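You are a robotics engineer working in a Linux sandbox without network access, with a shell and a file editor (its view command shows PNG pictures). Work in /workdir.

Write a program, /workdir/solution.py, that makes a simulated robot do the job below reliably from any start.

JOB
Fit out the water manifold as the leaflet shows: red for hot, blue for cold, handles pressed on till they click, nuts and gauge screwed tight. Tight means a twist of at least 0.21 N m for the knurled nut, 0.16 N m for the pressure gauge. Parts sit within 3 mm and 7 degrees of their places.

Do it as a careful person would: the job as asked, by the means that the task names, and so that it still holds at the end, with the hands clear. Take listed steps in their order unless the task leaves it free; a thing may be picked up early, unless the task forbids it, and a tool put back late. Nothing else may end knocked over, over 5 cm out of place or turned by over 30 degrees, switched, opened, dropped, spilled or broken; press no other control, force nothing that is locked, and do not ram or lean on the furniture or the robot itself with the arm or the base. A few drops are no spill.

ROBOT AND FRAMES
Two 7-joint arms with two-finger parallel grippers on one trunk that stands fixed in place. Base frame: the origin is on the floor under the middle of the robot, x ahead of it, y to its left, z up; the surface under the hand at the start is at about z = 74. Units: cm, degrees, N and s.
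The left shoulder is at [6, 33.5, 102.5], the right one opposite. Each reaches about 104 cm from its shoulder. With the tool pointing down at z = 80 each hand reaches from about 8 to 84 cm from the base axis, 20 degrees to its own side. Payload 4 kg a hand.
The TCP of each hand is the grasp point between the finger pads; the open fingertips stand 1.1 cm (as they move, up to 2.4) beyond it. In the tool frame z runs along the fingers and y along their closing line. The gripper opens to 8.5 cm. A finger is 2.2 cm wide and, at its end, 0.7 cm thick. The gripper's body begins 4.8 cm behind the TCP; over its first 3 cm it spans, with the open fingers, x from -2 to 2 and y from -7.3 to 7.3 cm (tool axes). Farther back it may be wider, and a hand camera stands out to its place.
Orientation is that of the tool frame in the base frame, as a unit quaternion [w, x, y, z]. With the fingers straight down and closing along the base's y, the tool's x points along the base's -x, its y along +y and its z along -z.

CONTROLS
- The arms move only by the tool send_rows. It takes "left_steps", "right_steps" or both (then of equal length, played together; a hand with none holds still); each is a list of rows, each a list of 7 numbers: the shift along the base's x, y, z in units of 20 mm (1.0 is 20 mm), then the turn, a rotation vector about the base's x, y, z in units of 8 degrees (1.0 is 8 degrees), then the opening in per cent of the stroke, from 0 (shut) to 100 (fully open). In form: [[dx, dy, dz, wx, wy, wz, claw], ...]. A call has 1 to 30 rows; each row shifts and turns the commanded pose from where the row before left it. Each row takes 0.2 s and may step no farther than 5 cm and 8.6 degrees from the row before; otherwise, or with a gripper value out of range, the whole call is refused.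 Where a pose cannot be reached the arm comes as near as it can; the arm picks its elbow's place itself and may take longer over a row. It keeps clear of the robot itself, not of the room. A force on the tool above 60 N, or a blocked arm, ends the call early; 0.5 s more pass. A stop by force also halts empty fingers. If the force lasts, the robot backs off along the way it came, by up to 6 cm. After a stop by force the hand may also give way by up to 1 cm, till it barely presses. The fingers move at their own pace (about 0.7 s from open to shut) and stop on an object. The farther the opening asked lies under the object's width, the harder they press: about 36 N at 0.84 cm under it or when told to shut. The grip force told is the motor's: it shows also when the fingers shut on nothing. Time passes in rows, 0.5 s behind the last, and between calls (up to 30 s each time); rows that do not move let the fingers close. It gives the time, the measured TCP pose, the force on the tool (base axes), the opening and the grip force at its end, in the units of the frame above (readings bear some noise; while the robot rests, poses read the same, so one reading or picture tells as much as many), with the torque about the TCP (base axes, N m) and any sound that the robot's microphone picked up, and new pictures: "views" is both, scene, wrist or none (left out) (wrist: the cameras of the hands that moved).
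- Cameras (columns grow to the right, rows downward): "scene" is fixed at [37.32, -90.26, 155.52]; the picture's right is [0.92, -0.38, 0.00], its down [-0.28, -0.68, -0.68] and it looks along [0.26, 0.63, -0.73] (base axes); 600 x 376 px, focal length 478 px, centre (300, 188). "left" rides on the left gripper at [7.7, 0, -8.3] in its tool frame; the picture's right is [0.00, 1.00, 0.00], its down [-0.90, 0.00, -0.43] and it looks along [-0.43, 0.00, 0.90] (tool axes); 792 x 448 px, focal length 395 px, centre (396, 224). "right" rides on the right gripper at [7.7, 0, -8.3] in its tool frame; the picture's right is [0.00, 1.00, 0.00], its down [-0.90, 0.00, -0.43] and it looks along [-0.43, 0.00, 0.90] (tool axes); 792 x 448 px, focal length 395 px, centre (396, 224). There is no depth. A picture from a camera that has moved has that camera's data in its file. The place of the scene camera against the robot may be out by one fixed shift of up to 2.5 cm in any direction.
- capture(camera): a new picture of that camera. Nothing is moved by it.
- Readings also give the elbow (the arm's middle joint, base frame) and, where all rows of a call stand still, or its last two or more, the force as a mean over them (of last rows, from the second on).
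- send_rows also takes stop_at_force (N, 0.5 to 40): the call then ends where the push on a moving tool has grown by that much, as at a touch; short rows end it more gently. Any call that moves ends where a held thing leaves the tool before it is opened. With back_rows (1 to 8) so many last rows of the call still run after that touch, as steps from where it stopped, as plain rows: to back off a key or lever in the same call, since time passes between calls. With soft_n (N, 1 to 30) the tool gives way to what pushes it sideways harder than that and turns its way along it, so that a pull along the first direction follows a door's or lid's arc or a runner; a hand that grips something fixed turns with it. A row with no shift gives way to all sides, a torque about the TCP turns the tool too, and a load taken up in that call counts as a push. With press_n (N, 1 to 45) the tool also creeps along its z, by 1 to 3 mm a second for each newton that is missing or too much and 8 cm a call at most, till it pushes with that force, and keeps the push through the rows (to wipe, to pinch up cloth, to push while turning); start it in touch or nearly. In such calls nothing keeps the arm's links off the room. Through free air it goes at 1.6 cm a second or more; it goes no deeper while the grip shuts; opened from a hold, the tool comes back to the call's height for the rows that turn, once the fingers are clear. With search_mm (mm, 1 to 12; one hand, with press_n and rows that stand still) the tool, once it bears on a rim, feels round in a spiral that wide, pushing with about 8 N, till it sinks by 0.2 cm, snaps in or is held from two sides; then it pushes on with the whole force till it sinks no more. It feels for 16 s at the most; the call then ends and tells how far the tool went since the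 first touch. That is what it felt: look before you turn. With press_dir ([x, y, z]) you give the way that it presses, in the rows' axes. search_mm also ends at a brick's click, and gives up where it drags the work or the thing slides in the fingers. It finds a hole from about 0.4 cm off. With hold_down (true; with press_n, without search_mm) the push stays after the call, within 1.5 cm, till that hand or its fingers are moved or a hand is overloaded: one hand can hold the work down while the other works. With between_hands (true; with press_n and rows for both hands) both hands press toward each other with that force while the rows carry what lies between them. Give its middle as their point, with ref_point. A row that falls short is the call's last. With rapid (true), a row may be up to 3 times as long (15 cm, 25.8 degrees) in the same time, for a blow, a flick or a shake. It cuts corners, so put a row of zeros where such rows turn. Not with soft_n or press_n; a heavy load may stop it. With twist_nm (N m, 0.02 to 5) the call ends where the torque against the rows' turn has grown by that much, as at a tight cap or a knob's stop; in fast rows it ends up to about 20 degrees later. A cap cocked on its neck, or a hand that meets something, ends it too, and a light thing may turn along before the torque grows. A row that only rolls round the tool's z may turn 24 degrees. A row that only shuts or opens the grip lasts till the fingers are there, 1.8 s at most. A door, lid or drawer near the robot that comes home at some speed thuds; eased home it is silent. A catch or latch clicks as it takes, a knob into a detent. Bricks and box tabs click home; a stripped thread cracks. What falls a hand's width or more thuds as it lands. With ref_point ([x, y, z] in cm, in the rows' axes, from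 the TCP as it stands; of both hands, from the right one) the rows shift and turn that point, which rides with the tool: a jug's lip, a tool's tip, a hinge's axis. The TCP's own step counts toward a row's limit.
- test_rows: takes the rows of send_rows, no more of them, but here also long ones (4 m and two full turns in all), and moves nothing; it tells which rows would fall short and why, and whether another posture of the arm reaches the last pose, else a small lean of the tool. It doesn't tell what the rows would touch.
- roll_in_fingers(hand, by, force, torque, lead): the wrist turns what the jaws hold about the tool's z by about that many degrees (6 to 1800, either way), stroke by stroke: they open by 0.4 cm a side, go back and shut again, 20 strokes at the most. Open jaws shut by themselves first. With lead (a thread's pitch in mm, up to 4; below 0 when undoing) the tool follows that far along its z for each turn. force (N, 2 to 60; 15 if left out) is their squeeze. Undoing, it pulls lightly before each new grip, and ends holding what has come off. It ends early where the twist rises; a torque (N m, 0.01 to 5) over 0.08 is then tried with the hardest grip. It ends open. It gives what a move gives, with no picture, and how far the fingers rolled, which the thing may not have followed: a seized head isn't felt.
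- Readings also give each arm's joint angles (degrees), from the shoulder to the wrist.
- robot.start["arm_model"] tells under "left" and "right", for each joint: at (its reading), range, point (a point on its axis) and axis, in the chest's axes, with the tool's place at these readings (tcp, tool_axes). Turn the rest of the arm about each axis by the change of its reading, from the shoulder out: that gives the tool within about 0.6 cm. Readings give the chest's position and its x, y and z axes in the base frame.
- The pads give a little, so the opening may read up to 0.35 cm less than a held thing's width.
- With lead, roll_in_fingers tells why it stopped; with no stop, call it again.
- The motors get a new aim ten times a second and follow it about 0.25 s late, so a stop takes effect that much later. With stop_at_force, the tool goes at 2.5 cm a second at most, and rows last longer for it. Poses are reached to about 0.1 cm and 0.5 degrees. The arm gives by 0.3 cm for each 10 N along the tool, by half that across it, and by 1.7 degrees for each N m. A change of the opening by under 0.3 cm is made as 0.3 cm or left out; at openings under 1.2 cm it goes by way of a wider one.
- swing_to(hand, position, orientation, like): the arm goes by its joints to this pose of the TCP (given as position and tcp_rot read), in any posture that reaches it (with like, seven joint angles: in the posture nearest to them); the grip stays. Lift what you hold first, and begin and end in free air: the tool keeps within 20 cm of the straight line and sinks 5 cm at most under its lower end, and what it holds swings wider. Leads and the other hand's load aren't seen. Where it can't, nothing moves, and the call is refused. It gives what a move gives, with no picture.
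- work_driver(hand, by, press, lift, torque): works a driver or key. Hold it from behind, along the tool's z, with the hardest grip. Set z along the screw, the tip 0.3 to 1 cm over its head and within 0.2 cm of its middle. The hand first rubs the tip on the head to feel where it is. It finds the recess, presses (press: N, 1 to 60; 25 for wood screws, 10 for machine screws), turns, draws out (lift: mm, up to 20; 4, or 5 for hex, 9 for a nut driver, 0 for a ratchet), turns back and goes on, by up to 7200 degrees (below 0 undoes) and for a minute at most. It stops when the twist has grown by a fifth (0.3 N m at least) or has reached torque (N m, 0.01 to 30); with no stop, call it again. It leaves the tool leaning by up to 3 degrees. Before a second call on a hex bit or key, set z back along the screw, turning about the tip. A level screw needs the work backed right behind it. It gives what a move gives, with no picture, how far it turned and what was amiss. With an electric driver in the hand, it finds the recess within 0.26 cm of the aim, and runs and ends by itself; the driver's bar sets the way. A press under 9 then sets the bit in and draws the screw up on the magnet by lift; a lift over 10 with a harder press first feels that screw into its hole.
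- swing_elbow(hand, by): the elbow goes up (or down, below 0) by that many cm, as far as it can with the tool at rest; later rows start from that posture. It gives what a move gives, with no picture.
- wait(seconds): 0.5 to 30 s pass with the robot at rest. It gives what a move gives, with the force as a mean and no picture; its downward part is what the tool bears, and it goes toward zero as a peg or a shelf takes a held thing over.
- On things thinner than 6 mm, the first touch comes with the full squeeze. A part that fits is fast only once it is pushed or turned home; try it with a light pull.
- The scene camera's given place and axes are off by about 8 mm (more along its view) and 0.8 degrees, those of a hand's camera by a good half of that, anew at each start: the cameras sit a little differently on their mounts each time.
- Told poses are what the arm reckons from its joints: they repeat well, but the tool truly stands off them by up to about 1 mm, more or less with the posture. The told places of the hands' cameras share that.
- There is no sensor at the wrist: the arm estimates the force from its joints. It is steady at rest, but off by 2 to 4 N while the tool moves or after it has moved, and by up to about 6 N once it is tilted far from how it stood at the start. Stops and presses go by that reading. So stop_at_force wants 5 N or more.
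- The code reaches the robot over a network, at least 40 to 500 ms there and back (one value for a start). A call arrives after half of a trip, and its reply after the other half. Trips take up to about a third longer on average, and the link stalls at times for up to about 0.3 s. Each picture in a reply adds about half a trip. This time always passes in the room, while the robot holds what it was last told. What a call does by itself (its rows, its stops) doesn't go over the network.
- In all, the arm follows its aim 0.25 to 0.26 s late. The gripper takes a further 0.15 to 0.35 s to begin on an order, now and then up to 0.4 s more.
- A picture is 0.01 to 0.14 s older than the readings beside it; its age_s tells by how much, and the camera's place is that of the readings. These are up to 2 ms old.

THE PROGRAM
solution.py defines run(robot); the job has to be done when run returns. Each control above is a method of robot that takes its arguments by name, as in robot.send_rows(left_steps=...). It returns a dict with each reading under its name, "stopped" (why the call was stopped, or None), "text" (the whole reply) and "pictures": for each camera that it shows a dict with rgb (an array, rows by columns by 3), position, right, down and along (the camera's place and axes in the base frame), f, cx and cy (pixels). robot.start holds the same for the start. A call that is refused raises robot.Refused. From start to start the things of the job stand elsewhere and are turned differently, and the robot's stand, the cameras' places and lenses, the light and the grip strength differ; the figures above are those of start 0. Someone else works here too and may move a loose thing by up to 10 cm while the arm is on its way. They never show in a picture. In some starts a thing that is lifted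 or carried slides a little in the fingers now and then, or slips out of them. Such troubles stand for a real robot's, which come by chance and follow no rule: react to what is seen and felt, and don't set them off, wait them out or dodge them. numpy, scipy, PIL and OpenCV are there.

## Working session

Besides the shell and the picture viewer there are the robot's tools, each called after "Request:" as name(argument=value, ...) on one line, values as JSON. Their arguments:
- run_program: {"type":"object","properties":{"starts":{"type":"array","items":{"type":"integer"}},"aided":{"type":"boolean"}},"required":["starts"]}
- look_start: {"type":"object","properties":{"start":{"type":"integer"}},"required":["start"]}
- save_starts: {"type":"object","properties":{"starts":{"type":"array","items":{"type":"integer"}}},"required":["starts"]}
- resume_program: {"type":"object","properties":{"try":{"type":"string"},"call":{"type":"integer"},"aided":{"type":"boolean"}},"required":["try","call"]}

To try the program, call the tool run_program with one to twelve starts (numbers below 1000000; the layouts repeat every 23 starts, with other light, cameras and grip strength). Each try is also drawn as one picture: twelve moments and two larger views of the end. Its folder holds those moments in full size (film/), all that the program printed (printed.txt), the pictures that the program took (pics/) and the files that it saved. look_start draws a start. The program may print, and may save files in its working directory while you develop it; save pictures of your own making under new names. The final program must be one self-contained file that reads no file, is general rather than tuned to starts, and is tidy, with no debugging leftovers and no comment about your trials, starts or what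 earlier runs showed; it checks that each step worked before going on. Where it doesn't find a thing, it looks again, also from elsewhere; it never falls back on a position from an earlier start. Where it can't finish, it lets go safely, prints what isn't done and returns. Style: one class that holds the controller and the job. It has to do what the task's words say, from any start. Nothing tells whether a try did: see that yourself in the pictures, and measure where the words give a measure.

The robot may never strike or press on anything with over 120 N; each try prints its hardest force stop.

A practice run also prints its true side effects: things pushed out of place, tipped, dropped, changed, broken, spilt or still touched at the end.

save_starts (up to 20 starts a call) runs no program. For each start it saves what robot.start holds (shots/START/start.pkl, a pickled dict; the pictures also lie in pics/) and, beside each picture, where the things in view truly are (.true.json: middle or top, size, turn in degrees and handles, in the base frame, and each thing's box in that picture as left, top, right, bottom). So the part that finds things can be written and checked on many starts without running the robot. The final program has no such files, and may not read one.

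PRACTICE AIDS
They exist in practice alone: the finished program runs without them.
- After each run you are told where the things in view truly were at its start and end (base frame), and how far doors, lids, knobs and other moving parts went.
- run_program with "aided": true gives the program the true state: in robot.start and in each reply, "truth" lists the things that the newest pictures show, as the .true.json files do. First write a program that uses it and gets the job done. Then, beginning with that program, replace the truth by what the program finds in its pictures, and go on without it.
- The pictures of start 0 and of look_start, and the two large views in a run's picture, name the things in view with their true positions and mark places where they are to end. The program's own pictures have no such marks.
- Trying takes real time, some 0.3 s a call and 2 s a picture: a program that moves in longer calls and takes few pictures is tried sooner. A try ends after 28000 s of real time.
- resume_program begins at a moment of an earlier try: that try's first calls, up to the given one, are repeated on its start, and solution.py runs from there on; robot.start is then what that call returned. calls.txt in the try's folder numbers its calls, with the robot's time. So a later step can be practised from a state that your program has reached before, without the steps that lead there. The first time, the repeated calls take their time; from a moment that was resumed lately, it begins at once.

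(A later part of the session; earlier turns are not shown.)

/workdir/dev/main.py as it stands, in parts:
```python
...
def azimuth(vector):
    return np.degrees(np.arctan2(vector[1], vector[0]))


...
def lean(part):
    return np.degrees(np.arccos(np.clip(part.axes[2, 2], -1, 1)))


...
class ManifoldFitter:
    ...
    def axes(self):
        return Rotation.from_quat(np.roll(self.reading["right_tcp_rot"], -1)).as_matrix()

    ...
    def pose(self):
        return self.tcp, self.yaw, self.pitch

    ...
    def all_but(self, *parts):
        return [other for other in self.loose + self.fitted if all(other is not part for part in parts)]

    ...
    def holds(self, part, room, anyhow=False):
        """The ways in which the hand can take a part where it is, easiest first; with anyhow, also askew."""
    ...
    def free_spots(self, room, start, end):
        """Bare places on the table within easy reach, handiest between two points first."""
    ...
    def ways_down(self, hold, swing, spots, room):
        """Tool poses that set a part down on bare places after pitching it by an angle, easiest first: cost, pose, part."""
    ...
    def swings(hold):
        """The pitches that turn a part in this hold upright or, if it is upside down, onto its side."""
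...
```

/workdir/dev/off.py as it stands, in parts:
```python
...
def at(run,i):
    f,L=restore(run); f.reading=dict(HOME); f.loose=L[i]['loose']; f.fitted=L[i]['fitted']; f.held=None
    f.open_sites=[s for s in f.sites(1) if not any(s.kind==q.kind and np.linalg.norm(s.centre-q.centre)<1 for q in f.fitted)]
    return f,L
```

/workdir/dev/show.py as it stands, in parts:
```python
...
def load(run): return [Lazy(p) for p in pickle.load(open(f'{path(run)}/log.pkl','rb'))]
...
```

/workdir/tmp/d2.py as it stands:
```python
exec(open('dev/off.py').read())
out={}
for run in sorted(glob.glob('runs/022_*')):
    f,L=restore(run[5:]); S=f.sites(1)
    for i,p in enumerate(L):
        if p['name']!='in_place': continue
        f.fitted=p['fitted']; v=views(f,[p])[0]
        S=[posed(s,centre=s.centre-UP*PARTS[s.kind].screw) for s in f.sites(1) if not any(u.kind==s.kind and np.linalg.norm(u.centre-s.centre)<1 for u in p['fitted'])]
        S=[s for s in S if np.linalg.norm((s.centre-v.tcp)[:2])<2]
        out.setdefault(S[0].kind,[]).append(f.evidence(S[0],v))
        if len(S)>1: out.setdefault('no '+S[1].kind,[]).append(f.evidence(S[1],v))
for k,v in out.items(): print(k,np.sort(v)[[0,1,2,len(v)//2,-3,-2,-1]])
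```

```bash
cd /workdir; sed -n 1010,1503p dev/main.py
```

```text
            point = min(doubts, key=lambda part: np.linalg.norm(part.centre - self.manifold.centre) / 100 - part.score).centre
            self.look_around(point, least)
            doubts = [part for part in doubts if np.linalg.norm(part.centre - point) > 7]

    def look_everywhere(self, least=SURE):
        self.travel((np.array([45.0, -40.0, 100.0]), 180.0, 0.0), 8.5)
        self.clear_up(self.take_stock(self.survey() + self.view_manifold(), least), least)

    # ---------------------------------------------------------------- planning

    def room(self, parts):
        """Height maps with these parts on them and everything widened, by the widening."""
        heights = self.heights(parts)
        return {radius: widened(heights, radius) for radius in (0.0, 0.25, 0.5, 0.75)}

    def all_but(self, *parts):
        return [other for other in self.loose + self.fitted if all(other is not part for part in parts)]

    def mates(self, site):
        """The fitted parts that the part for a site goes on."""
        return [other for other in self.fitted if np.linalg.norm((other.centre - site.centre)[:2]) < 1.5]

    def outlook(self, part):
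        """The room as it will be, at worst, when a part's turn comes."""
        order = list(PARTS)
        return self.room(self.fitted + [site for site in self.open_sites if order.index(site.kind) <= order.index(part.kind)])

    @staticmethod
    def clear(room, squeeze, pose, widths):
        """Whether the hand is free at a pose, with its fingers anywhere between some openings."""
        axes = tool_axes(*pose[1:])
        for points, radius, margin in zip(hand_points(*np.round(widths, 1)), (squeeze.pads, squeeze.body), (0.08, 0.4)):
            points = pose[0] + points @ axes.T
            if (points[:, 2] - room[radius][cell_of(points)]).min() < margin:
                return False
        return True

    @staticmethod
    def grip_on(part, yaw, pitch, aside=0.0):
        """Where the tool has to be to take a part with this yaw and pitch, and how wide the part is there.

        aside: how far off the part's axis the pads take it, along the way that the tool is headed.
        """
        axes, kind = tool_axes(yaw, pitch), PARTS[part.kind]
        crosswise = abs(part.axes[:, 2] @ axes[:, 1]) < 0.2
        by_body, shallow = crosswise or aside and part.kind == "handle", pitch == 0 and lean(part) < 10
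        body_alone = by_body and (part.kind != "handle" or shallow or aside)
        spans = ((placed(part, SHAPES[part.kind].solids[0]) if body_alone else corners(part)) - part.centre) @ axes[:, 1]
        point = part.centre + (kind.grip * part.axes[:, 2] if by_body else axes[:, 1] * (spans.max() + spans.min()) / 2)
        point = point + aside * turn("z", yaw)[:, 0]
        sin, cos = abs(np.sin(np.radians(pitch))), np.cos(np.radians(pitch))
        depth = kind.depth if shallow else max(kind.depth, 0.9)
        share = min(1.0, (point[2] - corners(part)[:, 2].min() - 0.15) / (depth * cos + 1.1 * sin))
        width = np.ptp(spans)
        inside = np.array([np.sign(pitch) * 1.1 * (1 - share), 0, tip_length(width) - share * depth])
        return point - axes @ inside, width, crosswise and not aside

    def holds(self, part, room, anyhow=False):
        """The ways in which the hand can take a part where it is, easiest first; with anyhow, also askew."""
        round_part = part.kind != "handle" and not 6 < lean(part) < 174
        square = 0.0 if round_part else azimuth(part.axes[:, 0 if part.kind == "handle" else 2])
        grips = [*product(square + np.arange(0, 360, 15 if round_part or anyhow else 90), PITCHES, [0])]
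        if anyhow and part.kind == "handle":
            grips += product((square, square + 180), PITCHES[:1], (-2.35, 2.35))
        elif anyhow and round_part:
            grips += product(np.arange(0, 360, 10), PITCHES, (-0.6, 0.6))
        ways = [part]
        if part.kind in ("pipe", "ferrule"):
            ways = [way for way in (part, posed(part, axes=part.axes @ turn("x", 180))) if lean(way) < 174]
        misses = [pose for centre, pose in self.misses if np.linalg.norm(centre - part.centre) < 1]
        found, yaw_now = [], self.yaw
        for way, (yaw, pitch, aside) in product(ways, grips):
            place, width, crosswise = self.grip_on(way, yaw, pitch, aside)
            yaw, strain = posture(place, yaw, pitch)
            if width > 7.4 or strain + posture(place + 5 * UP, yaw, pitch, 73.2)[1] == np.inf:
                continue
            for squeeze in SQUEEZES:
                if self.clear(room, squeeze, (place, yaw, pitch), (width, width + squeeze.play)):
                    ahead = turn("z", yaw)[:, 0] @ way.axes[:, 2]
                    skew = 0 if round_part else round(abs((yaw - square + 45) % 90 - 45))
                    failed = sum(abs(yaw - pose[1]) < 25 and abs(pitch - pose[2]) < 20 for pose in misses)
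                    found.append(Record(
                        part=way, pose=(place, yaw, pitch), aside=aside, skew=skew, width=width,
                        opening=width + squeeze.play, squeeze=squeeze,
                        lean=np.degrees(np.arctan2(ahead, way.axes[2, 2])) if crosswise and not skew else None,
                        cost=strain + squeeze.cost + abs(aside) + 3 * (skew > 0) + skew / 10 + abs(pitch) / 16
                        + abs(yaw - yaw_now) / 300 + 3 * failed ** 2))
                    break
        return sorted(found, key=lambda hold: hold.cost)

    @staticmethod
    def carried(hold, yaw, pitch, centre):
        """The tool pose that brings a held part's middle to a point, and the part as it is there."""
        swing = tool_axes(yaw, pitch) @ tool_axes(*hold.pose[1:]).T
        return ((centre + swing @ (hold.pose[0] - hold.part.centre), yaw, pitch),
                posed(hold.part, centre=centre, axes=swing @ hold.part.axes))

    def way_onto(self, site, hold, room):
        """The best tool pose for fitting a part straight from a hold, with its cost, or None."""
        if hold.lean is None:
            return None
        pitch = hold.pose[2] + hold.lean
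        if abs(pitch) > PARTS[site.kind].slant + 1 or site.kind == "handle" and hold.width > 2:
            return None
        options = []
        for yaw in azimuth(self.manifold.axes[:, 0]) + np.arange(0, 360, 180 if site.kind == "handle" else 15):
            (place, _, _), _ = self.carried(hold, yaw, pitch, site.centre)
            yaw, strain = posture(place, yaw, pitch)
            strain += posture(place + UP * (PARTS[site.kind].entry + 2.5), yaw, pitch, 73.0)[1]
            for squeeze in SQUEEZES[:2]:
                if strain < np.inf and self.clear(room, squeeze, (place, yaw, pitch), (hold.width, hold.width + 0.9)):
                    options.append((strain / 2 + squeeze.cost + abs(yaw - 180) / 120, yaw, place))
                    break
        cost, yaw, place = min(options, key=lambda option: option[0], default=(None,) * 3)
        return None if cost is None else (cost, (place, yaw, pitch))

    def free_spots(self, room, start, end):
        """Bare places on the table within easy reach, handiest between two points first."""
        bare = (self.table & (room[0.25] < TABLE + 0.1)).astype(np.uint8)
        radius = cv2.distanceTransform(bare, cv2.DIST_L2, 5) * CELL
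        spots = np.stack([MAP_X, MAP_Y, np.full(MAP_X.shape, TABLE)], 2)
        reach = np.linalg.norm((spots - SHOULDER)[..., :2], axis=2)
        cost = (np.linalg.norm(spots - start, axis=2) + np.linalg.norm(spots - end, axis=2)) / 6 - np.minimum(radius, 8)
        cost[(radius < 3.5) | (reach < 30) | (reach > 70)] = np.inf
        chosen = []
        while len(chosen) < 60 and cost.min() < np.inf:
            chosen.append(spots[np.unravel_index(cost.argmin(), cost.shape)])
            cost[np.linalg.norm(spots - chosen[-1], axis=2) < 4] = np.inf
        return chosen

    def ways_down(self, hold, swing, spots, room):
        """Tool poses that set a part down on bare places after pitching it by an angle, easiest first: cost, pose, part."""
        pitch, options = hold.pose[2] + swing, []
        for yaw in range(0, 360, 20) if -60 < pitch < 51 else ():
            (offset, _, _), part = self.carried(hold, yaw, pitch, resting(self.carried(hold, yaw, pitch, 0 * UP)[1], 0).centre)
            for rank, spot in enumerate(spots):
                counted, strain = posture(spot + offset, yaw, pitch)
                if strain < 3.5:
                    options.append((strain + rank / 25 + abs(counted - hold.pose[1]) / 200, (spot + offset, counted, pitch),
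                                    posed(part, centre=spot + part.centre)))
        return (option for option in sorted(options, key=lambda option: option[0])
                if self.clear(room, SQUEEZES[0], option[1], (hold.width, hold.width + 1.2)))

    @staticmethod
    def swings(hold):
        """The pitches that turn a part in this hold upright or, if it is upside down, onto its side."""
        if hold.lean is None:
            return []
        if lean(hold.part) < 115:
            return [hold.lean]
        sides = (90, -90) if hold.part.kind != "handle" else (103, -103) if hold.width > 2 else ()
        return [wrap(hold.lean + side) for side in sides]

    def plan(self, part, stage, site=None, away=None):
        """A move for a part, or None.

        "fit" it on a site, "stand" it up, "lay" it where it can be stood up, or "shift" it to where it
        stays easy to take, and away from another part.
        """
        room = self.room(self.all_but(part))
        later = self.outlook(part) if stage == "shift" else self.room(self.all_but(part, *self.mates(site)))
        spots = [] if stage == "fit" else self.free_spots(room, part.centre, (site or part).centre)
        spots = [spot for spot in spots if away is None or np.linalg.norm(spot - away.centre) > 13]

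        def serves(then):
            if stage == "shift":
                return any(hold.cost < 1.5 for hold in self.holds(then, later))
            holds = [hold for hold in self.holds(then, room) if hold.cost < 5]
            if lean(then) < 10:
                return any(self.way_onto(site, hold, later) for hold in holds[:12])
            return any(any(self.ways_down(hold, swing, spots, room)) for hold in holds for swing in self.swings(hold))

        def way(hold):
            if stage == "fit":
                return self.way_onto(site, hold, later)
            swings = [0] if stage != "stand" else [] if part.kind == "pipe" else self.swings(hold)
            ways = (found for swing in swings for found in self.ways_down(hold, swing, spots, room))
            ways = islice(ways, 300) if stage == "lay" else islice(ways, 0, 90, 5)
            return next(((cost, pose) for cost, pose, then in ways if serves(then)), None)

        anyhow = stage in ("lay", "shift")
        tries = ((hold, way(hold)) for hold in self.holds(part, room, anyhow)[:12 if anyhow else None])
        options = list(islice((option for option in tries if option[1]), 4 if stage == "fit" else 2))
        if not options:
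            return None
        hold, (cost, pose) = min(options, key=lambda option: option[0].cost + option[1][0])
        return Record(stage=stage, part=part, hold=hold, pose=pose, cost=hold.cost + cost)

    def plan_clearing(self, part):
        """A move that takes a neighbour out of a part's way, or None."""
        near = [other for other in self.loose if other is not part and np.linalg.norm(other.centre - part.centre) < 14
                and (other.kind != "pipe" or lean(other) > 10)]
        near.sort(key=lambda other: np.linalg.norm(other.centre - part.centre))
        for group in [[other] for other in near] + [near]:
            if self.holds(part, self.room(self.all_but(part, *group)), anyhow=True):
                for other in group:
                    if plan := self.plan(other, "shift", away=part):
                        return plan
        return None

    def plan_rescue(self):
        """A move that saves a part from being hemmed in by those that are fitted before it, or None."""
        for part in self.loose:
            later = self.outlook(part)
            if part.kind == "pipe" or any(hold.cost < 5 for hold in self.holds(part, later)):
                continue
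            now, then = (self.holds(part, room, anyhow=True) for room in (self.room(self.fitted), later))
            if now and (not then or then[0].cost > now[0].cost + 2):
                if plan := self.plan(part, "shift") or self.plan_clearing(part):
                    return plan
        return None

    def next_plan(self, site):
        """The easiest move toward fitting any part that belongs on a site, or None."""
        parts = [part for part in self.loose if (part.kind, part.colour) == (site.kind, site.colour)]
        best = None
        for stage, detour in (("fit", 0), ("stand", 12), ("lay", 24)):
            for part in parts:
                plan = self.plan(part, stage, site) if best is None or best.cost > detour else None
                if plan and (best is None or plan.cost + detour < best.cost):
                    best = posed(plan, cost=plan.cost + detour)
        return best or next(filter(None, map(self.plan_clearing, parts)), None)

    # ---------------------------------------------------------------- handling

    def in_hand(self):
        """The held part in the base frame."""
        return posed(self.held, centre=self.tcp + self.axes @ self.held.centre, axes=self.axes @ self.held.axes)

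    def pose_for(self, centre, yaw, pitch):
        """The tool pose that brings the held part's middle to a point."""
        return centre - tool_axes(yaw, pitch) @ self.held.centre, yaw, pitch

    def pick(self, plan):
        """Takes a part, after a last look at it. Returns whether it is in the hand."""
        hold = plan.hold
        _, yaw, pitch = hold.pose
        retry = any(np.linalg.norm(centre - plan.part.centre) < 0.6 for centre, _ in self.misses)
        self.travel(hold.pose, hold.opening, views="wrist")
        self.misses.append((plan.part.centre, hold.pose))
        part = self.refit(hold.part, [self.view()])
        unsure = part.score < LIKELY - 0.05 or np.linalg.norm(part.centre - hold.part.centre) > 0.6
        if unsure and not retry:
            return False
        if unsure or pitch > 20:
            part = hold.part
        if part.kind == "handle" or 6 < lean(part) < 174:
            yaw += azimuth((part.axes @ hold.part.axes.T)[:, 0])
        place, width, _ = self.grip_on(part, yaw, pitch, hold.aside)
        self.move([(np.r_[place[:2], self.tcp[2]], yaw, pitch)])
        if self.lower((place + 0.3 * UP, yaw, pitch), 10, stride=0.5):
            return False
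        self.settle_at((place, yaw, pitch))
        place, axes = self.tcp, self.axes
        self.set_opening(0)
        if not (0.8 if hold.skew else width - 0.45) < self.width < width + 0.35:
            self.set_opening(hold.opening)
            return False
        centre = (part.centre - place) @ axes
        centre[1] -= (self.grip_on(part, yaw, pitch, hold.aside)[0] - place) @ axes[:, 1]
        self.held = posed(part, centre=centre, axes=axes.T @ part.axes, width=self.width)
        self.loose = [other for other in self.loose if other is not plan.part]
        self.misses.pop()
        return True

    def release(self, play):
        part = self.in_hand()
        self.held = None
        self.set_opening(part.width + play)
        return part

    def set_down(self, pose, tries=3):
        """Sets the held part down on the table, elsewhere if something has come to lie there."""
        self.travel(pose)
        place, yaw, pitch = pose
        axes = tool_axes(yaw, pitch)
        place = place + UP * (TABLE - corners(posed(self.held, centre=place + axes @ self.held.centre,
                                                    axes=axes @ self.held.axes))[:, 2].min())
        if not self.lower((place + 0.5 * UP, yaw, pitch), 8, stride=0.5):
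            self.lower((place - 0.15 * UP, yaw, pitch), 6, stride=0.12)
        if self.tcp[2] > place[2] + 0.6 and tries > 1:
            self.clutter = self.clutter | self.under([self.in_hand()], 1.5)
            self.rise_to(self.tcp[2] + CLUTTER_TOP)
            self.put_back(tries - 1)
        else:
            self.loose.append(posed(resting(self.release(1.2), TABLE), level=True))

    def put_back(self, tries=3):
        """Sets the held part down on a bare place nearby, to take it afresh."""
        room = self.room(self.all_but())
        hold = Record(part=self.in_hand(), pose=self.pose, width=self.width)
        way = next(self.ways_down(hold, 0.0, self.free_spots(room, self.tcp, self.tcp), room), None)
        if way is None:
            raise RuntimeError("there is no place to set it down")
        self.set_down(way[1], tries)

    def put_on(self, site, pose):
        """Brings the held part onto its place and pushes it home; returns whether it went there."""
        kind = PARTS[site.kind]
        seat, yaw, pitch = self.pose_for(site.centre, *pose[1:])
        self.travel(pose)
        self.heard = ""
        for _ in range(2):
            self.settle_at((seat + UP * (kind.entry + 0.7), yaw, pitch))
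            self.lower((seat - 0.1 * UP, yaw, pitch), 7, stride=0.25)
            if site.kind == "handle":
                for force in (35, 45, 45):
                    if "snap" not in self.heard:
                        self.press(force, **({"search_mm": 4} if self.tcp[2] > seat[2] + 0.45 else {}))
                if "snap" in self.heard or self.tcp[2] < seat[2] + kind.leeway:
                    return True
            else:
                if self.tcp[2] > seat[2] + 0.25:
                    self.press(10, search_mm=5)
                if self.tcp[2] > seat[2] + 0.3:
                    self.lower((np.r_[self.tcp[:2], seat[2] - 0.1], yaw, pitch), 9)
                if self.tcp[2] < seat[2] + kind.leeway:
                    return True
            self.rise_to(seat[2] + kind.entry + 0.7)
        return False

    def stroke(self, site, play, longest):
        """The least pitch, and the yaws from first to last, of a good stroke that screws a part in."""
        room, middle = self.room(self.all_but(*self.mates(site))), 180 + azimuth(site.centre - SHOULDER)
        squeeze, best = Record(pads=0.0, body=0.0), (0.0, [])
        for pitch in (0, -3, -6, -10, -15, -20):
            run, runs = [], [[]]
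            for yaw in middle + np.arange(105, -106, -15):
                place, width, _ = self.grip_on(site, yaw, pitch)
                free = posture(place, yaw, pitch)[1] < np.inf and self.clear(room, squeeze, (place, yaw, pitch), (width + play,))
                run = (run + [yaw])[-longest:] if free else []
                runs.append(run)
            run = max(runs, key=lambda run: (len(run), -abs(np.mean(run or 0) - middle - 30)))
            if len(run) > len(best[1]) + 2 * (len(best[1]) > 3):
                best = (pitch, run)
        return best if len(best[1]) > 2 else (0.0, [middle + 45, middle + 30, middle + 15])

    def screw(self, site):
        """Screws a nut or the gauge in, stroke by stroke, and tightens it; returns whether it is tight."""
        kind = PARTS[site.kind]
        width, turned = self.grip_on(site, 0.0, 0.0)[1], 0.0
        (pitch, yaws), (last_pitch, last_yaws) = self.stroke(site, 0.5, 15), self.stroke(site, width / 2, 3)

        def at(yaw, pitch, ahead=0.0):
            depth = min(kind.screw, THREAD_PITCH * (turned + ahead) / 360)
            return self.grip_on(posed(site, centre=site.centre - UP * depth), yaw, pitch)[0], yaw, pitch

        def regrip(yaw, pitch):
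            self.set_opening(width + 0.6)
            shares = np.linspace(0, 1, int(abs(yaw - self.yaw) / 30) + 2)
            self.move([at(self.yaw + share * (yaw - self.yaw), self.pitch + share * (pitch - self.pitch))
                       for share in shares], stride=1.0)
            self.settle_at(at(yaw, pitch), 0.08)
            self.set_opening(width - 0.3)
            if abs(self.width - width) > 0.35:
                raise RuntimeError(f"the {site.kind} is not between the fingers")

        def tighten(torque):
            regrip(last_yaws[0], last_pitch)
            self.reading = self.robot.roll_in_fingers(hand="right", by=30, force=40, torque=torque)
            return "torque" in str(self.reading["stopped"])

        full, stops, tight = 360 * kind.screw / THREAD_PITCH, 0, False
        while not tight and turned < 2 * full and stops < 8:
            regrip(yaws[0], pitch)
            stopped = self.play(self.rows_along([at(yaw, pitch, yaws[0] - yaw) for yaw in yaws[1:]], sweep=8.5), twist_nm=0.35)
            turned += yaws[0] - self.yaw
            stops += bool(stopped)
            if (stopped or turned > full) and (turned > 0.7 * full or stops > 4):
                tight = any(tighten(torque) for torque in kind.twists)
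        self.set_opening(width + 0.6)
        return tight

    # ---------------------------------------------------------------- the job

    def sites(self, hot_side):
        """What goes where, in the leaflet's order."""
        def site(kind, colour, x, y):
            return Record(kind=kind, colour=colour, axes=self.manifold.axes,
                          centre=placed(self.manifold, np.array([x, y, PARTS[kind].seat])))

        sides = [("red" if y * hot_side > 0 else "blue", y) for y in BRANCHES]
        return ([site("handle", colour, STEM_X, y) for colour, y in sides] + [site("gauge", "plain", PORT_X, 0)]
                + [site("pipe", colour, 0, y) for colour, y in sides]
                + [site("ferrule", "brass", 0, y) for y in BRANCHES] + [site("nut", "plain", 0, y) for y in BRANCHES])

    def evidence(self, part, view):
        """How clearly a picture shows a part on its place: a nut by its steel top, a ferrule by hiding its pipe."""
        if part.kind == "nut":
            points, colours = placed(part, circle(1.3, 1.2)), COLOURS["plain"]
        elif part.kind == "ferrule":
            facing = turn("z", azimuth(self.camera(view)[0] - part.centre))
            points = part.centre + surface_points([(0.8, 0.8, -0.3, 0.3, -0.3, 0.3)], 0.1) @ facing.T
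            colours = COLOURS["plain"] + COLOURS["brass"]
        else:
            return self.overlap(part, view)
        return np.isin(self.sample(self.colours(view), self.project(view, points)), colours).mean()

    def in_place(self, part):
        """Lifts the hand off a part that it has just fitted, and checks by a picture that the part is there."""
        self.rise_to(self.tcp[2] + 5)
        return self.evidence(part, self.look([(part.centre + 8.5 * UP, self.yaw, 0.0)])) > 0.4

    def carry_out(self, plan, site=None):
        """Makes a planned move, and finds the part again if that goes wrong; returns whether the part is now fitted."""
        try:
            if not self.pick(plan):
                lost_at = plan.part.centre
            elif plan.stage != "fit":
                self.set_down(plan.pose)
                lost_at = self.loose[-1].centre if plan.hold.skew else None
            elif self.put_on(site, plan.pose):
                self.release(0.7)
                kind, lost_at = PARTS[site.kind], site.centre
                part = posed(site, centre=site.centre - UP * kind.screw, tight=not kind.screw or self.screw(site))
                if self.in_place(part):
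                    self.fitted.append(part)
                    return True
            else:
                self.put_back()
                lost_at = self.loose[-1].centre
        except self.troubles as trouble:
            lost_at = self.tcp
            self.recover(trouble)
        if lost_at is not None:
            with suppress(*self.troubles):
                self.look_around(lost_at)
        return False

    def recover(self, trouble=None):
        """Gets the hand free and empty after a move that did not get through."""
        if self.held is None or self.width < 0.5:
            self.held = None
            self.set_opening(min(self.width + 0.6, 8.5))
        with suppress(*self.troubles):
            self.rise_to(self.tcp[2] + 6)
            if str(trouble) == "out of reach":
                self.take_easy_posture()
        for let_go in (self.put_back, self.put_back, self.let_down):
            with suppress(*self.troubles):
                if self.held:
                    let_go()

    def let_down(self):
        """Lowers the held part straight down till it touches, and leaves it there."""
        self.lower((np.r_[self.tcp[:2], TABLE], self.yaw, self.pitch), 6)
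        self.release(1.2)
        self.rise_to(self.tcp[2] + 6)

    def install(self, site):
        """Fits the part that belongs on a site; returns whether it is fitted."""
        searches = [SURE, LIKELY]
        for _ in range(16):
            try:
                plan = self.next_plan(site)
                if plan is None:
                    if not searches:
                        break
                    self.look_everywhere(searches.pop(0))
                elif self.carry_out(plan, site):
                    return True
            except self.troubles as trouble:
                self.recover(trouble)
        return False

    def do_job(self):
        self.study_scene()
        for _ in range(6):
            plan = self.plan_rescue()
            if plan is None:
                break
            self.carry_out(plan)
        for _ in range(2):
            for site in list(self.open_sites):
                underneath = {"ferrule": 1, "nut": 2}.get(site.kind, 0)
                if len(self.mates(site)) == underneath and self.install(site):
                    self.open_sites = [other for other in self.open_sites if other is not site]

    def run(self):
        try:
            self.do_job()
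            self.travel((np.array([45.0, -40.0, 100.0]), 180.0, 0.0), 8.5)
        except self.troubles as trouble:
            print(f"Stopped: {trouble}")
            self.recover()
        for site in self.open_sites:
            print(f"Not done: the {site.colour} {site.kind} at {site.centre.round(1)}")
        for part in self.fitted:
            if not part.tight:
                print(f"Not tight: the {part.kind} at {part.centre.round(1)}")


def run(robot):
    ManifoldFitter(robot).run()
```

```bash
cd /workdir; cat dev/d2.py; echo ------; cat dev/d3.py; echo ------; cat dev/off.py; echo -----; cat tmp/d1.py; echo ----; cat dev/ev.py; echo ----; cat dev/fin.py; echo; cat dev/calls.py; ls runs | tail -30
```

```text
import pickle, traceback, time
class Tap:
    def __init__(s, robot): s.r=robot; s.start=robot.start; s.calls=[]; s.tag=''; s.Refused=robot.Refused
    def __getattr__(s, name):
        def call(**kw):
            out=getattr(s.r,name)(**kw)
            s.calls.append(dict(name=name,tag=s.tag,kw={k:(len(v) if k.endswith('steps') else v) for k,v in kw.items()},**{k:v for k,v in out.items() if k not in('pictures','text') and not k.startswith(('left','chest'))}))
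            return out
        return call
class Dbg(ManifoldFitter):
    def say(s,*a):
        s.notes.append(f"[{len(s.robot.calls)} t{s.reading.get('time',0):.0f} v{len(s.log)}] "+' '.join(str(x) for x in a))
    def make_view(s,picture,tcp,width):
        last=s.robot.calls[-1]
        p=dict(picture); p['jpg']=cv2.imencode('.jpg',p.pop('rgb'),[cv2.IMWRITE_JPEG_QUALITY,97,cv2.IMWRITE_JPEG_SAMPLING_FACTOR,cv2.IMWRITE_JPEG_SAMPLING_FACTOR_444])[1]
        s.log.append(dict(p,tcp=tcp,w=width,name=s.robot.tag,truth=last.get('truth'),J=s.reading['right_joint angles'],held=s.held and posed(s.held),call=len(s.robot.calls),
                          loose=[posed(q) for q in s.loose],fitted=[posed(q) for q in s.fitted]))
        return super().make_view(picture,tcp,width)
    def do_job(s):
        super().do_job(); s.robot.tag='end'; s.travel((s.manifold.centre + 22 * UP, 180.0, 0.0), 8.5); s.view_manifold()
def brief(x):
    if isinstance(x,Record):
        if hasattr(x,'stage'): return f"<{x.stage} {brief(x.part)} hold{np.round(x.hold.pose[1:])} sk{x.hold.skew} as{x.hold.aside} -> {x.pose[0].round(1)}{np.round(x.pose[1:])}>"
        if hasattr(x,'kind') and not x.kind: return 'none'
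        if hasattr(x,'kind'): return f"{x.kind}{x.centre.round(2)} l{lean(x):.0f}"+(f" s{x.score:.2f}" if hasattr(x,'score') else '')
        return '..'
    if isinstance(x,np.ndarray): return str(x.round(2))
    if isinstance(x,(tuple,list)): return '('+','.join(brief(y) for y in x[:4])+')'
    if isinstance(x,(float,np.floating)): return f"{x:.2f}"
    return str(x)
def traced(name):
    def method(s,*a,**k):
        tag,s.robot.tag=s.robot.tag,name
        try: out=getattr(ManifoldFitter,name)(s,*a,**k)
        except Exception as e: s.say(name,brief(a),'RAISED',repr(e)[:200]); raise
        finally: s.robot.tag=tag
        s.say(name,brief(a) if name not in QUIET else '','=>',brief(out),'| tcp',s.tcp.round(2),'w',s.width)
        return out
    setattr(Dbg,name,method)
QUIET=('hot_side','pick','set_down','put_on','screw','check_hold','refresh','clear_up')
for n in TRACE if 'TRACE' in globals() else ('study_scene','next_plan','pick','set_down','put_on','press','check_hold','screw','look_around','look_everywhere','install','plan_rescue','put_back','recover','clear_up','in_place','let_down','hot_side'):
    if hasattr(ManifoldFitter,n): traced(n)
def run(robot):
    np.set_printoptions(suppress=True,linewidth=200)
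    f=Dbg(Tap(robot)); f.log=[]; f.notes=[]
    try: f.run()
    except Exception: f.notes.append(traceback.format_exc()); print(traceback.format_exc()[-400:])
    finally:
        open('notes.txt','w').write('\n'.join(f.notes))
        pickle.dump(f.log,open('log.pkl','wb')); pickle.dump(f.robot.calls,open('calls.pkl','wb'))
        pickle.dump({k:v for k,v in vars(f).items() if k not in('robot','log','notes','reading','troubles')},open('state.pkl','wb'))
------

RNG=np.random.default_rng()
def _travel(s,goal,width=None,**o):
    if s.held and RNG.random()<DROP and getattr(s,'drops',0)<MAXDROP and not getattr(s.held,'dropped',0):
        s.drops=getattr(s,'drops',0)+1
        path=s.route(goal,width)
        if path[0][0][2]>s.tcp[2]+0.3: s.move(path[:1],stride=2.5)
        rows=s.rows_along(path[1:])+s.still(4); k=int(RNG.integers(0,len(rows)-3)); c=min(100,(s.held.width+0.8)/0.0852)
        kind=s.held.kind; s.held=None
        s.play(rows[:k]+[r[:6]+[c] for r in rows[k:k+4]]); s.claw=c
        raise RuntimeError('TESTDROP '+kind)
    return ManifoldFitter.travel(s,goal,width,**o)
Dbg.travel=_travel
_screw=Dbg.screw
Dbg.screw=lambda s,site: True if site.kind=='nut' else _screw(s,site)
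DROP,MAXDROP=0.25,6
------
import sys; sys.path.insert(0,'dev')
from show import *
import main; from main import *
import time,glob
np.set_printoptions(suppress=True,precision=2,linewidth=170)
PAL=np.array([[0,0,0],[60,140,60],[0,0,255],[255,60,0],[0,170,230],[170,170,170],[255,255,255],[70,70,70]],np.uint8)
def fitter(): return ManifoldFitter(Record(start={},Refused=KeyError))
def views(f,L): return [f.make_view(p,p['tcp'],p['w']) for p in L]
def draw(f,v,p,things,boxes=False,crop=None,scale=1):
    im=cv2.resize(p['rgb'][:,:,::-1].copy(),None,fx=scale,fy=scale,interpolation=cv2.INTER_CUBIC)
    for t in things:
        for q in f.outline(v,t)[1]: 
            x,y=((q+0.5)*scale-0.5).round().astype(int)
            if 0<=x<im.shape[1] and 0<=y<im.shape[0]: cv2.circle(im,(int(x),int(y)),0 if scale<3 else 1,(255,255,0),-1)
    if boxes:
        for b in boxes:
            h=cv2.convexHull(((f.project(v,b)+.5)*scale-.5).astype(np.int32)); cv2.polylines(im,[h],True,(255,0,255),1)
    if crop is not None:
        c=f.project(v,crop[0]); r=crop[1]*v.focal/np.linalg.norm(crop[0]-f.camera(v)[0])
        im=cv2.getRectSubPix(im,(int(2*r*scale),)*2,tuple(((c+.5)*scale-.5).tolist())); im=cv2.resize(im,(crop[2],)*2,interpolation=cv2.INTER_AREA if im.shape[0]>crop[2] else cv2.INTER_LINEAR)
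    return im
def setup(r,sl=slice(0,8),cl=slice(8,12)):
    L=load(r); f=fitter(); V=views(f,L); f.learn_table_colour(V[sl]); f.manifold=f.spot_manifold(V[sl]); c0=f.manifold.centre.copy()
    sup=f.measure_manifold(V[sl]+V[cl])
    print(r,c0[:2],f.manifold.centre[:2],round(azimuth(f.manifold.axes[:,0]),2),round(sup,2),f.mount.place-CAMERA_PLACE,Rotation.from_matrix(CAMERA_AXES.T@f.mount.axes).as_rotvec(degrees=True))
    return f,L,views(f,L)

def truth(L):
    T=[]
    for p in L:
        for t in p.get('truth') or []:
            if not any(t['name']==u['name'] and np.linalg.norm(np.subtract(t['centre'],u['centre']))<0.5 for u in T): T.append(t)
    return T
def compare(parts,T,verbose=False):
    out=[];used=set()
    for p in parts:
        c=[(np.linalg.norm(p.centre-t['centre']),i) for i,t in enumerate(T) if p.kind in t['name'] and (p.colour not in('red','blue') or p.colour in t['name'])]
        d,i=min(c,default=(99,0))
        if d<1.5: used.add(i)
        if verbose or d>0.2 or p.score<0.62: print('   ',p.kind,p.colour,p.centre,round(lean(p)),'score',round(p.score,2),p.level,'err',(p.centre-T[i]['centre']) if d<1.5 else 'NONE')
        if d<1.5: out.append((p.kind,*(p.centre-T[i]['centre']),p.score))
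    for i,t in enumerate(T):
        if i not in used and any(k in t['name'] for k in('handle','nut','gauge','ferrule',' pipe')): print('    MISSED',t)
    return out
def hmap(H,f=None):
    im=cv2.applyColorMap((np.clip((H-74)/10,0,1)**0.6*255).astype(np.uint8),cv2.COLORMAP_JET)
    if f is not None: im[~f.table&(H<74.1)]=0
    return im[::-1,::-1].copy()
def restore(run):
    f=fitter(); vars(f).update(pickle.load(open(f'{path(run)}/state.pkl','rb'))); return f,load(run)
def nearest(T,part):
    c=[(np.linalg.norm(part.centre-t['centre']),i) for i,t in enumerate(T or []) if part.kind in t['name']]
    d,i=min(c,default=(99,0)); return T[i] if d<2.5 else None
def held_at(v,p): h=p['held']; return posed(h,centre=v.tcp+v.tool@h.centre,axes=v.tool@h.axes)
HOME={'right_position':[50,-30,100],'right_tcp_rot':[0,1,0,0],'right_joint angles':[0]*7,'right_grip_width':8.5}
def at(run,i):
    f,L=restore(run); f.reading=dict(HOME); f.loose=L[i]['loose']; f.fitted=L[i]['fitted']; f.held=None
    f.open_sites=[s for s in f.sites(1) if not any(s.kind==q.kind and np.linalg.norm(s.centre-q.centre)<1 for q in f.fitted)]
    return f,L
-----
exec(open('dev/off.py').read())
f,L=at('023_start252',34)
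site=f.open_sites[0]; p=[q for q in f.loose if q.kind=='handle' and q.colour=='red'][0]
room=f.room(f.all_but(p)); H=f.holds(p,room); print(len(H),[(h.pose[1:],h.width,h.lean,f.swings(h)) for h in H[:3]], sorted({(round(h.pose[1]),h.pose[2]) for h in H if h.width>2}))
----
import sys,glob,re
for d in sorted(glob.glob(f'runs/{sys.argv[1]}_start*'),key=lambda d:int(d.split('start')[1])):
    N=open(d+'/notes.txt').read().split('\n'); out=[]; plan=''
    for l in N:
        head=l.split(']')[0][1:]; v=head.split()[-1] if head else ''; rest=l.split('] ',1)[-1]
        if rest.startswith('next_plan'):
            plan=rest.split('=> ')[-1].split(' | ')[0]
            if plan=='None': out.append(f"{v} NOPLAN {re.match(r'next_plan .(\w+)',rest)[1]}")
        elif 'RAISED' in l: out.append(f"{v} c{head.split()[0]} {rest.split()[0]} {l.split('RAISED')[1][14:75]}")
        elif re.match(r'(pick|put_on|screw|in_place)\b.*=> (False|None|np.False_)',rest): out.append(f"{v} c{head.split()[0]} {rest.split()[0]}F "+(re.sub(r'\s+',' ',plan)[:75] if not rest.startswith('screw') else ''))
        elif 'Traceback' in l or 'Error' in l and not l.startswith('['): out.append(l)
    print(d.split('start')[1]+':',' ; '.join(out))
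----
# final state of a batch from the truth beside the last four pictures
import sys,glob; sys.path.insert(0,'dev')
from show import *
WANT={'handle':(4,81.3),' pipe':(4,82.2),'nut':(4,80.7)}
for d in sorted(glob.glob(f'runs/{sys.argv[1]}_start*'),key=lambda d:int(d.split('start')[1])):
    L=load(d[5:]); T=[]
    for p in L[::-1]:
        if p['name']!='end': break
        for t in p.get('truth') or []:
            if not any(t['name']==u['name'] and np.linalg.norm(np.subtract(t['centre'],u['centre']))<0.5 for u in T): T.append(t)
    bad=[]
    for k,(n,z) in WANT.items():
        ts=[t for t in T if k in t['name']]
        ok=[t for t in ts if (abs(t['centre'][2]-z)<0.05 or k=='nut' and len(sys.argv)>2 and abs(t['centre'][2]-81)<.35) and (t['tilt']<3 or k==' pipe' and t['tilt']>177) and (k!='handle' or abs(abs(t['yaw'])-90)<4)]
        if len(ok)!=n: bad.append((k,len(ok),[(t['centre'],t['tilt'],t['yaw']) for t in ts if t not in ok]))
    bad+=[('ferrule',t['centre']) for t in T if 'ferrule' in t['name'] and abs(t['centre'][2]-81)>0.15]
    print(d.split('start')[1],bad or 'ok',end=' | ')

import sys; sys.path.insert(0,'dev')
from show import *
from scipy.spatial.transform import Rotation
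np.set_printoptions(suppress=True,precision=2,linewidth=200)
C=pickle.load(open(f'{path(sys.argv[1])}/calls.pkl','rb'))
base={'name','tag','kw','time','right_position','right_tcp_rot','right_force','right_ft_torque','right_grip_width','right_finger_force','right_joint angles','right_elbow','truth','stopped'}
for i in eval(sys.argv[2]):
    c=C[i]
    if 'right_position' not in c: print(i,c['name']); continue
    A=Rotation.from_quat(np.roll(c['right_tcp_rot'],-1)).as_matrix()
    kw={k:v for k,v in c['kw'].items() if k not in('views','hand','press_dir')}
    print(i,c['tag'],c['name'] if c['name']!='send_rows' else '',*[f'{k[:9]}={v}' for k,v in kw.items()],f"t{c['time']:.0f}",np.array(c['right_position']),f"y{np.degrees(np.arctan2(A[1,1],A[0,1]))-90:.0f} p{np.degrees(np.arctan2(-A[2,0],-A[2,2])):.1f} w{c['right_grip_width']}",'F',np.round(c['right_force']),
      ('J',np.round(c['right_joint angles']).astype(int).tolist()) if len(sys.argv)>3 else '',(c['stopped'] or '')[:110],{k[:60]:str(v)[:200] for k,v in c.items() if k not in base} or '')
019_start13
019_start18
019_start21
019_start4
019_start8
020_start8
021_start8
022_start230
022_start231
022_start232
022_start233
022_start235
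022_start236
022_start237
022_start239
022_start240
022_start241
022_start243
022_start248
023_start244
023_start245
023_start246
023_start247
023_start249
023_start250
023_start251
023_start252
023_start257
023_start261
023_start266
```

```bash
cd /workdir; cat > tmp/d1.py <<'E'
exec(open('dev/off.py').read())
f,L=at('023_start252',34)
site=f.open_sites[0]; p=[q for q in f.loose if q.kind=='handle' and q.colour=='red'][0]
print(p.centre,lean(p),azimuth(p.axes[:,0]))
room=f.room(f.all_but(p)); H=f.holds(p,room); 
spots=f.free_spots(room,p.centre,site.centre)
for h in H:
    if h.width>2:
        for s in f.swings(h):
            W=list(f.ways_down(h,s,spots,room))
            print(np.round(h.pose[1:]),round(h.cost,1),round(s),len(W), W and (round(lean(W[0][2])),[(np.round(k.pose[1:]),round(k.cost,1),k.lean and round(k.lean)) for k in f.holds(W[0][2],room)[:3]]))
E
python tmp/d1.py
```

```text
[ 75.78 -40.49  75.25] 179.99999852122068 84.78838452146468
[175.  -8.] 0.5 -77 0 []
[175.  -8.] 0.5 77 0 []
[175. -12.] 0.8 -77 0 []
[175. -12.] 0.8 77 0 []
[175. -16.] 1.0 -77 0 []
[175. -16.] 1.0 77 0 []
[175. -24.] 2.3 -77 0 []
[175. -24.] 2.3 77 0 []
[-5. 45.] 9.4 -77 0 []
[-5. 45.] 9.4 77 0 []
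```

```bash
cd /workdir; cat > tmp/e1.py <<'E'
import pickle,glob,numpy as np
for d in sorted(glob.glob('runs/02[23]_start*')):
    C=pickle.load(open(d+'/calls.pkl','rb')); out=[];prev=False
    for i,c in enumerate(C):
        J=c.get('right_joint angles')
        if J is None: continue
        fl=J[5]<0 or abs(J[4])>110
        if fl!=prev: out.append(f"{'+' if fl else '-'}{i}{c['tag'][:4]}"+(str(np.round(J).astype(int).tolist()).replace(' ','') if fl and len(out)<3 else ''))
        prev=fl
        if '60' in str(c.get('stopped')) and 'force' in str(c.get('stopped')): out.append(f"FORCE{i}")
    if out: print(d[5:],' '.join(out[:12]))
E
python tmp/e1.py
```

```text
022_start231 +161pick[52,66,66,133,75,-13,22] -170set_
022_start232 +154pick[26,63,56,114,42,-39,102] -164set_
022_start233 +152pick[42,67,63,112,52,-27,71] -161set_
022_start236 +49pick[-45,62,-50,98,-67,-11,-61] -58set_ +81pick[-55,71,-65,119,-41,-42,-87] -90set_
022_start239 +120pick[51,50,32,130,118,21,-9] -127set_
022_start240 +75pick[-19,52,6,100,-128,26,-37] -83set_ +111pick[-14,46,24,133,-138,52,-21] -119set_
022_start241 +28pick[-3,47,-5,118,114,40,22] -36set_ +171pick[58,44,2,138,116,45,-3] -179set_
022_start243 +164pick[-28,43,-4,121,-118,29,-20] -173set_
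022_start248 +28pick[-42,68,-57,106,-45,-40,-96] -36set_ +160pick[36,61,50,104,51,-14,77] -169set_
023_start244 +17pick[-78,67,-54,122,-63,-4,-32] -24set_ +65pick[22,58,46,114,32,-32,116] -73set_
023_start245 +50pick[11,46,17,139,-117,57,-3] -57set_
023_start246 +293pick[24,48,24,126,124,25,-4] -342reco
023_start247 +154pick[1,51,26,113,-138,38,-40] -162set_
023_start249 +15pick[-71,69,-61,121,-39,-24,-75] -21set_ +525pick[27,33,-1,128,120,21,31]
023_start250 +81pick[3,50,17,137,-111,59,1] -87set_ +114pick[-31,44,0,129,-142,40,-6] -173reco +178pick -186set_
023_start251 FORCE36
023_start252 +60pick[46,67,66,120,46,-32,78] -67set_ +110pick[-6,48,17,119,-144,38,-26] -118set_ +306pick -314set_
023_start257 +117set_[33,58,57,117,70,-18,54] -159reco
023_start261 +63pick[-12,51,25,112,-116,48,-38] -71set_ +80pick[-13,48,21,120,-131,44,-30] -86set_
023_start266 +182pick[17,44,14,121,121,23,12] -318reco
```

```bash
cd /workdir; python dev/calls.py 023_start251 "range(32,40)" J | cut -c1-330; echo; python dev/calls.py 023_start257 "list(range(114,126))+list(range(155,160))" J | cut -c1-260; echo;  python dev/calls.py 023_start246 "list(range(292,302))+[340,341]" J | cut -c1-230
```

```text
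32 pick  right_ste=8 t109 [ 40.27 -12.18  80.04] y-130 p-0.3 w2.59 F [1. 0. 1.] ('J', [54, 36, 33, 115, -32, 38, 50])  {'right_mean force': '[0.42, 0.12, 1.24]', "right joints allow a turn about the tool's z of": '[260.0, -220.0]'}
33 pick  right_ste=1 t110 [ 40.18 -12.02  80.05] y-130 p0.7 w2.59 F [-1. -0.  2.] ('J', [55, 37, 33, 114, -32, 39, 50])  {"right joints allow a turn about the tool's z of": '[260.0, -220.0]'}
34 pick  right_ste=4 stop_at_f=10 t111 [ 40.16 -12.03  78.11] y-130 p-0.1 w2.59 F [0. 0. 1.] ('J', [53, 39, 31, 116, -34, 35, 52])  {"right joints allow a turn about the tool's z of": '[260.0, -220.0]'}
35 pick  right_ste=3 t112 [ 40.14 -12.03  77.82] y-130 p-0.1 w2.59 F [1. 0. 1.] ('J', [52, 39, 30, 116, -34, 34, 52])  {'right_mean force': '[1.08, 0.04, 1.3]', "right joints allow a turn about the tool's z of": '[260.0, -220.0]'}
36 pick  right_ste=1 t114 [ 40.13 -11.99  77.82] y-130 p-0.1 w0.99 F [-1.  1.  4.] ('J', [53, 39, 30, 116, -34, 34, 52]) stopped in row 1 (right hand): the force on the tool passed its limit at 60 N (the readings are from after the {'right_mean force': '[0.62, 0.06, 3.12]', "right joints allow a turn about the tool's z of": '[26
37 put_on  right_ste=1 t115 [ 40.17 -12.07  78.98] y-130 p-0.1 w0.0 F [0. 0. 0.] ('J', [53, 38, 32, 116, -33, 36, 51])  {"right joints allow a turn about the tool's z of": '[260.0, -220.0]', 'stops so far': '1, the hardest at 60 N'}
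38 put_on  right_ste=4 t116 [52.4  -7.1  84.08] y-156 p0.2 w1.79 F [-2. -0.  2.] ('J', [53, 47, 42, 86, -34, 61, 21])  {"right joints allow a turn about the tool's z of": '[220.0, -220.0]', 'stops so far': '1, the hardest at 60 N'}
39 recover  right_ste=1 t117 [52.41 -7.1  84.24] y-156 p0.1 w2.4 F [-1. -0.  1.] ('J', [53, 47, 42, 86, -34, 60, 21])  {'right_mean force': '[-0.74, -0.16, 1.02]', "right joints allow a turn about the tool's z of": '[220.0, -220.0]', 'stops so far': '1, the hardest at 60 N'}

114 pick  right_ste=3 t252 [ 73.79 -45.99  76.25] y-104 p-53.9 w6.0 F [-2. -2. -1.] ('J', [-36, 92, -43, 18, -8, 89, 107])  {'right_mean force': '[-2.42, -1.58, -1.59]', "right joints allow a turn about the tool's z of": '[280.0, -70.0]'}
115 pick  right_ste=1 t254 [ 73.87 -46.    76.3 ] y-104 p-53.9 w4.4 F [-3. -1. -1.] ('J', [-36, 92, -43, 16, -8, 90, 107])  {'right_mean force': '[-3.17, -1.65, -1.51]', "right joints allow a turn about the tool's z of": '[280.0, -70.0]'}
116 set_down  right_ste=1 t255 [ 73.76 -45.97  77.37] y-104 p-54.1 w4.4 F [-3. -1. -2.] ('J', [-36, 90, -44, 18, -8, 89, 107])  {"right joints allow a turn about the tool's z of": '[280.0, -70.0]'}
117 set_down  right_ste=21 t261 [ 58.71 -49.1   78.47] y-47 p37.0 w5.16 F [2. 0. 2.] ('J', [33, 58, 57, 117, 70, -18, 54])  {"right joints allow a turn about the tool's z of": '[360.0, -140.0]'}
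118 recover  right_ste=1 t262 [ 58.68 -49.15  78.46] y-47 p37.0 w5.76 F [ 1. -1.  3.] ('J', [33, 59, 58, 117, 69, -19, 55])  {'right_mean force': '[1.53, -0.51, 3.18]', "right joints allow a turn about the tool's z of": '[360.0, -140.0]'}
119 recover  right_ste=3 t263 [ 58.68 -49.1   84.5 ] y-47 p37.0 w5.76 F [ 1. -2.  2.] ('J', [34, 49, 59, 116, 98, -15, 32])  {"right joints allow a turn about the tool's z of": '[210.0, -210.0]'}
120 look_around swing_elbow by=30 t265 [ 58.67 -49.19  84.45] y-47 p37.2 w5.76 F [ 2. -0.  3.] ('J', [26, 42, 44, 116, 129, -4, 5])  {'right hand out of reach, approached as far as the arm can': 'row 1'}
121 look_around  right_ste=30 t272 [ 55.4  -52.41  93.41] y-250 p-18.6 w8.48 F [ 0. -0.  2.] ('J', [24, 85, 124, 94, 97, -105, -175])  {"right joints allow a turn about the tool's z of": '[0.0, -360.0]'}
122 look_around  right_ste=3 t273 [ 55.35 -52.45  93.41] y-250 p-18.5 w8.48 F [ 0. -1.  2.] ('J', [20, 90, 133, 94, 92, -114, -176])  {'right hand out of reach, approached as far as the arm can': 'row 1 (row 1: joint 7 at its end (1 is at the shoulder); short 
123 look_everywhere swing_elbow by=30 t274 [ 55.37 -52.41  93.43] y-250 p-18.4 w8.48 F [ 0. -2.  2.] ('J', [22, 87, 128, 94, 95, -110, -176])  {'right hand out of reach, approached as far as the arm can': 'row 1'}
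124 look_everywhere  right_ste=13 t277 [ 44.98 -40.01  99.96] y-180 p-0.0 w8.48 F [-1. -1.  1.] ('J', [41, 54, 108, 100, 129, -98, -112])  {'right_mean force': '[-1.1, -0.78, 0.98]', "right joints allow a turn about the tool's z of": '[70.0, -340.0]'}
125 look_everywhere  right_ste=7 t279 [ 38.48 -45.29  99.24] y-200 p-24.9 w8.48 F [2. 0. 2.] ('J', [49, 50, 130, 130, 120, -82, -102])  {'right_mean force': '[1.12, -0.38, 1.66]', "right joints allow a turn about the tool's z of": '[80.0, -340.0]'}
155 pick  right_ste=4 t343 [ 56.93 -51.5   79.31] y-226 p31.1 w6.04 F [-2. -2. -2.] ('J', [-8, 80, 74, 44, 108, -117, -175])  {'right hand out of reach, approached as far as the arm can': 'row 1 (row 1: joint 6, 7 at its end (1 is at the shoulder); short by 0.
156 recover  right_ste=1 t344 [ 56.93 -51.49  79.31] y-226 p31.2 w6.64 F [-3. -2. -2.] ('J', [-8, 80, 74, 44, 108, -117, -175])  {'right_mean force': '[-2.49, -1.79, -1.8]', "right joints allow a turn about the tool's z of": '[0.0, -360.0]'}
157 recover  right_ste=3 t345 [ 56.69 -51.45  80.23] y-226 p30.8 w6.64 F [-2. -1.  0.] ('J', [-7, 80, 74, 45, 109, -117, -175])  {'right hand out of reach, approached as far as the arm can': 'row 1 (row 1: joint 6, 7 at its end (1 is at the shoulder); short by
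158 recover  right_ste=8 t346 [ 56.49 -51.35  81.42] y-226 p30.6 w6.64 F [-4. -0. -2.] ('J', [-7, 79, 75, 45, 110, -118, -175])  {'right hand out of reach, approached as far as the arm can': 'row 1 (row 1: joint 6, 7 at its end (1 is at the shoulder); short by
159 recover swing_to position=[45.0, -40.0, 106.0] orientati=[0.0, 1.0, -6.123233995736766e-17, 0.0] like=[-9.0, 15.0, 0.0, 90.0, 0.0, 75.0, 0.0] t362 [ 45.03 -40.03 105.96] y-180 p-0.1 w6.64 F [-1. -1.  1.] ('J', [-15, 12, -6, 90, 1, 78, 9])  

292 pick  right_ste=30 t648 [ 55.05 -45.78  79.36] y-57 p41.3 w5.29 F [-1. -1.  2.] ('J', [31, 48, 35, 120, 94, 12, 20])  {"right joints allow a turn about the tool's z of": '[200.0, -240.0]'}
293 pick  right_ste=4 t650 [ 55.01 -45.79  79.09] y-50 p45.0 w5.29 F [-2. -2.  0.] ('J', [24, 48, 24, 126, 124, 25, -4])  {'right_mean force': '[-1.06, -1.81, -0.04]', "right joints allow a turn about the tool's z of": '[200.0, -2
294 pick  right_ste=1 t651 [ 55.01 -45.61  79.  ] y-50 p45.0 w5.29 F [-2. -1. -0.] ('J', [24, 48, 24, 126, 124, 25, -3])  {"right joints allow a turn about the tool's z of": '[200.0, -230.0]'}
295 pick  right_ste=5 stop_at_f=10 t652 [ 55.12 -45.58  76.78] y-50 p45.0 w5.29 F [-0. -0.  1.] ('J', [22, 51, 21, 125, 126, 28, -7])  {"right joints allow a turn about the tool's z of": '[220.0, -240.0]'}
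296 pick  right_ste=3 t654 [ 55.05 -45.64  76.47] y-50 p45.0 w5.29 F [-1.  1.  3.] ('J', [22, 51, 21, 125, 127, 29, -8])  {'right_mean force': '[-0.89, 0.93, 3.14]', "right joints allow a turn about the tool's z of": '[220.0, -240
297 pick  right_ste=1 t656 [ 55.04 -45.64  76.48] y-50 p45.0 w4.4 F [-1.  1.  3.] ('J', [22, 51, 21, 125, 127, 29, -7])  {'right_mean force': '[-0.94, 1.08, 3.41]', "right joints allow a turn about the tool's z of": '[220.0, -240.
298 set_down  right_ste=1 t657 [ 55.05 -45.58  77.61] y-50 p45.0 w4.4 F [ 1. -1.  2.] ('J', [23, 50, 22, 125, 125, 27, -5])  {"right joints allow a turn about the tool's z of": '[220.0, -230.0]'}
299 set_down  right_ste=30 t664 [ 63.08 -49.2   78.02] y-95 p-46.3 w4.4 F [-2. -3.  2.] ('J', [-22, 76, 38, 49, 109, -102, -38])  {"right joints allow a turn about the tool's z of": '[130.0, -220.0]'}
300 set_down  right_ste=7 t666 [ 64.13 -49.54  77.52] y-100 p-57.9 w4.4 F [ 0. -4.  3.] ('J', [-28, 81, 33, 43, 103, -106, -43])  {'right_mean force': '[0.21, -3.29, 2.02]', "right joints allow a turn about the tool's z of": '[130
301 set_down  right_ste=2 stop_at_f=8 t667 [ 64.19 -49.41  76.84] y-100 p-57.8 w4.4 F [-0. -3.  2.] ('J', [-28, 82, 33, 43, 103, -105, -42])  {"right joints allow a turn about the tool's z of": '[130.0, -220.0]'}
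340 recover  right_ste=3 t748 [ 59.25 -23.8   95.93] y-214 p-0.5 w8.53 F [ 1.  1. -1.] ('J', [43, 75, 116, 76, 99, -118, -176])  {'right hand out of reach, approached as far as the arm can': 'row 2 (row 2: joint 6, 7 at its end (1
341 recover  right_ste=2 t748 [ 59.12 -23.82  96.92] y-213 p-0.6 w8.53 F [-2.  0. -0.] ('J', [43, 74, 116, 75, 100, -118, -175])  {'right hand out of reach, approached as far as the arm can': 'row 1 (row 1: joint 6, 7 at its end (
```

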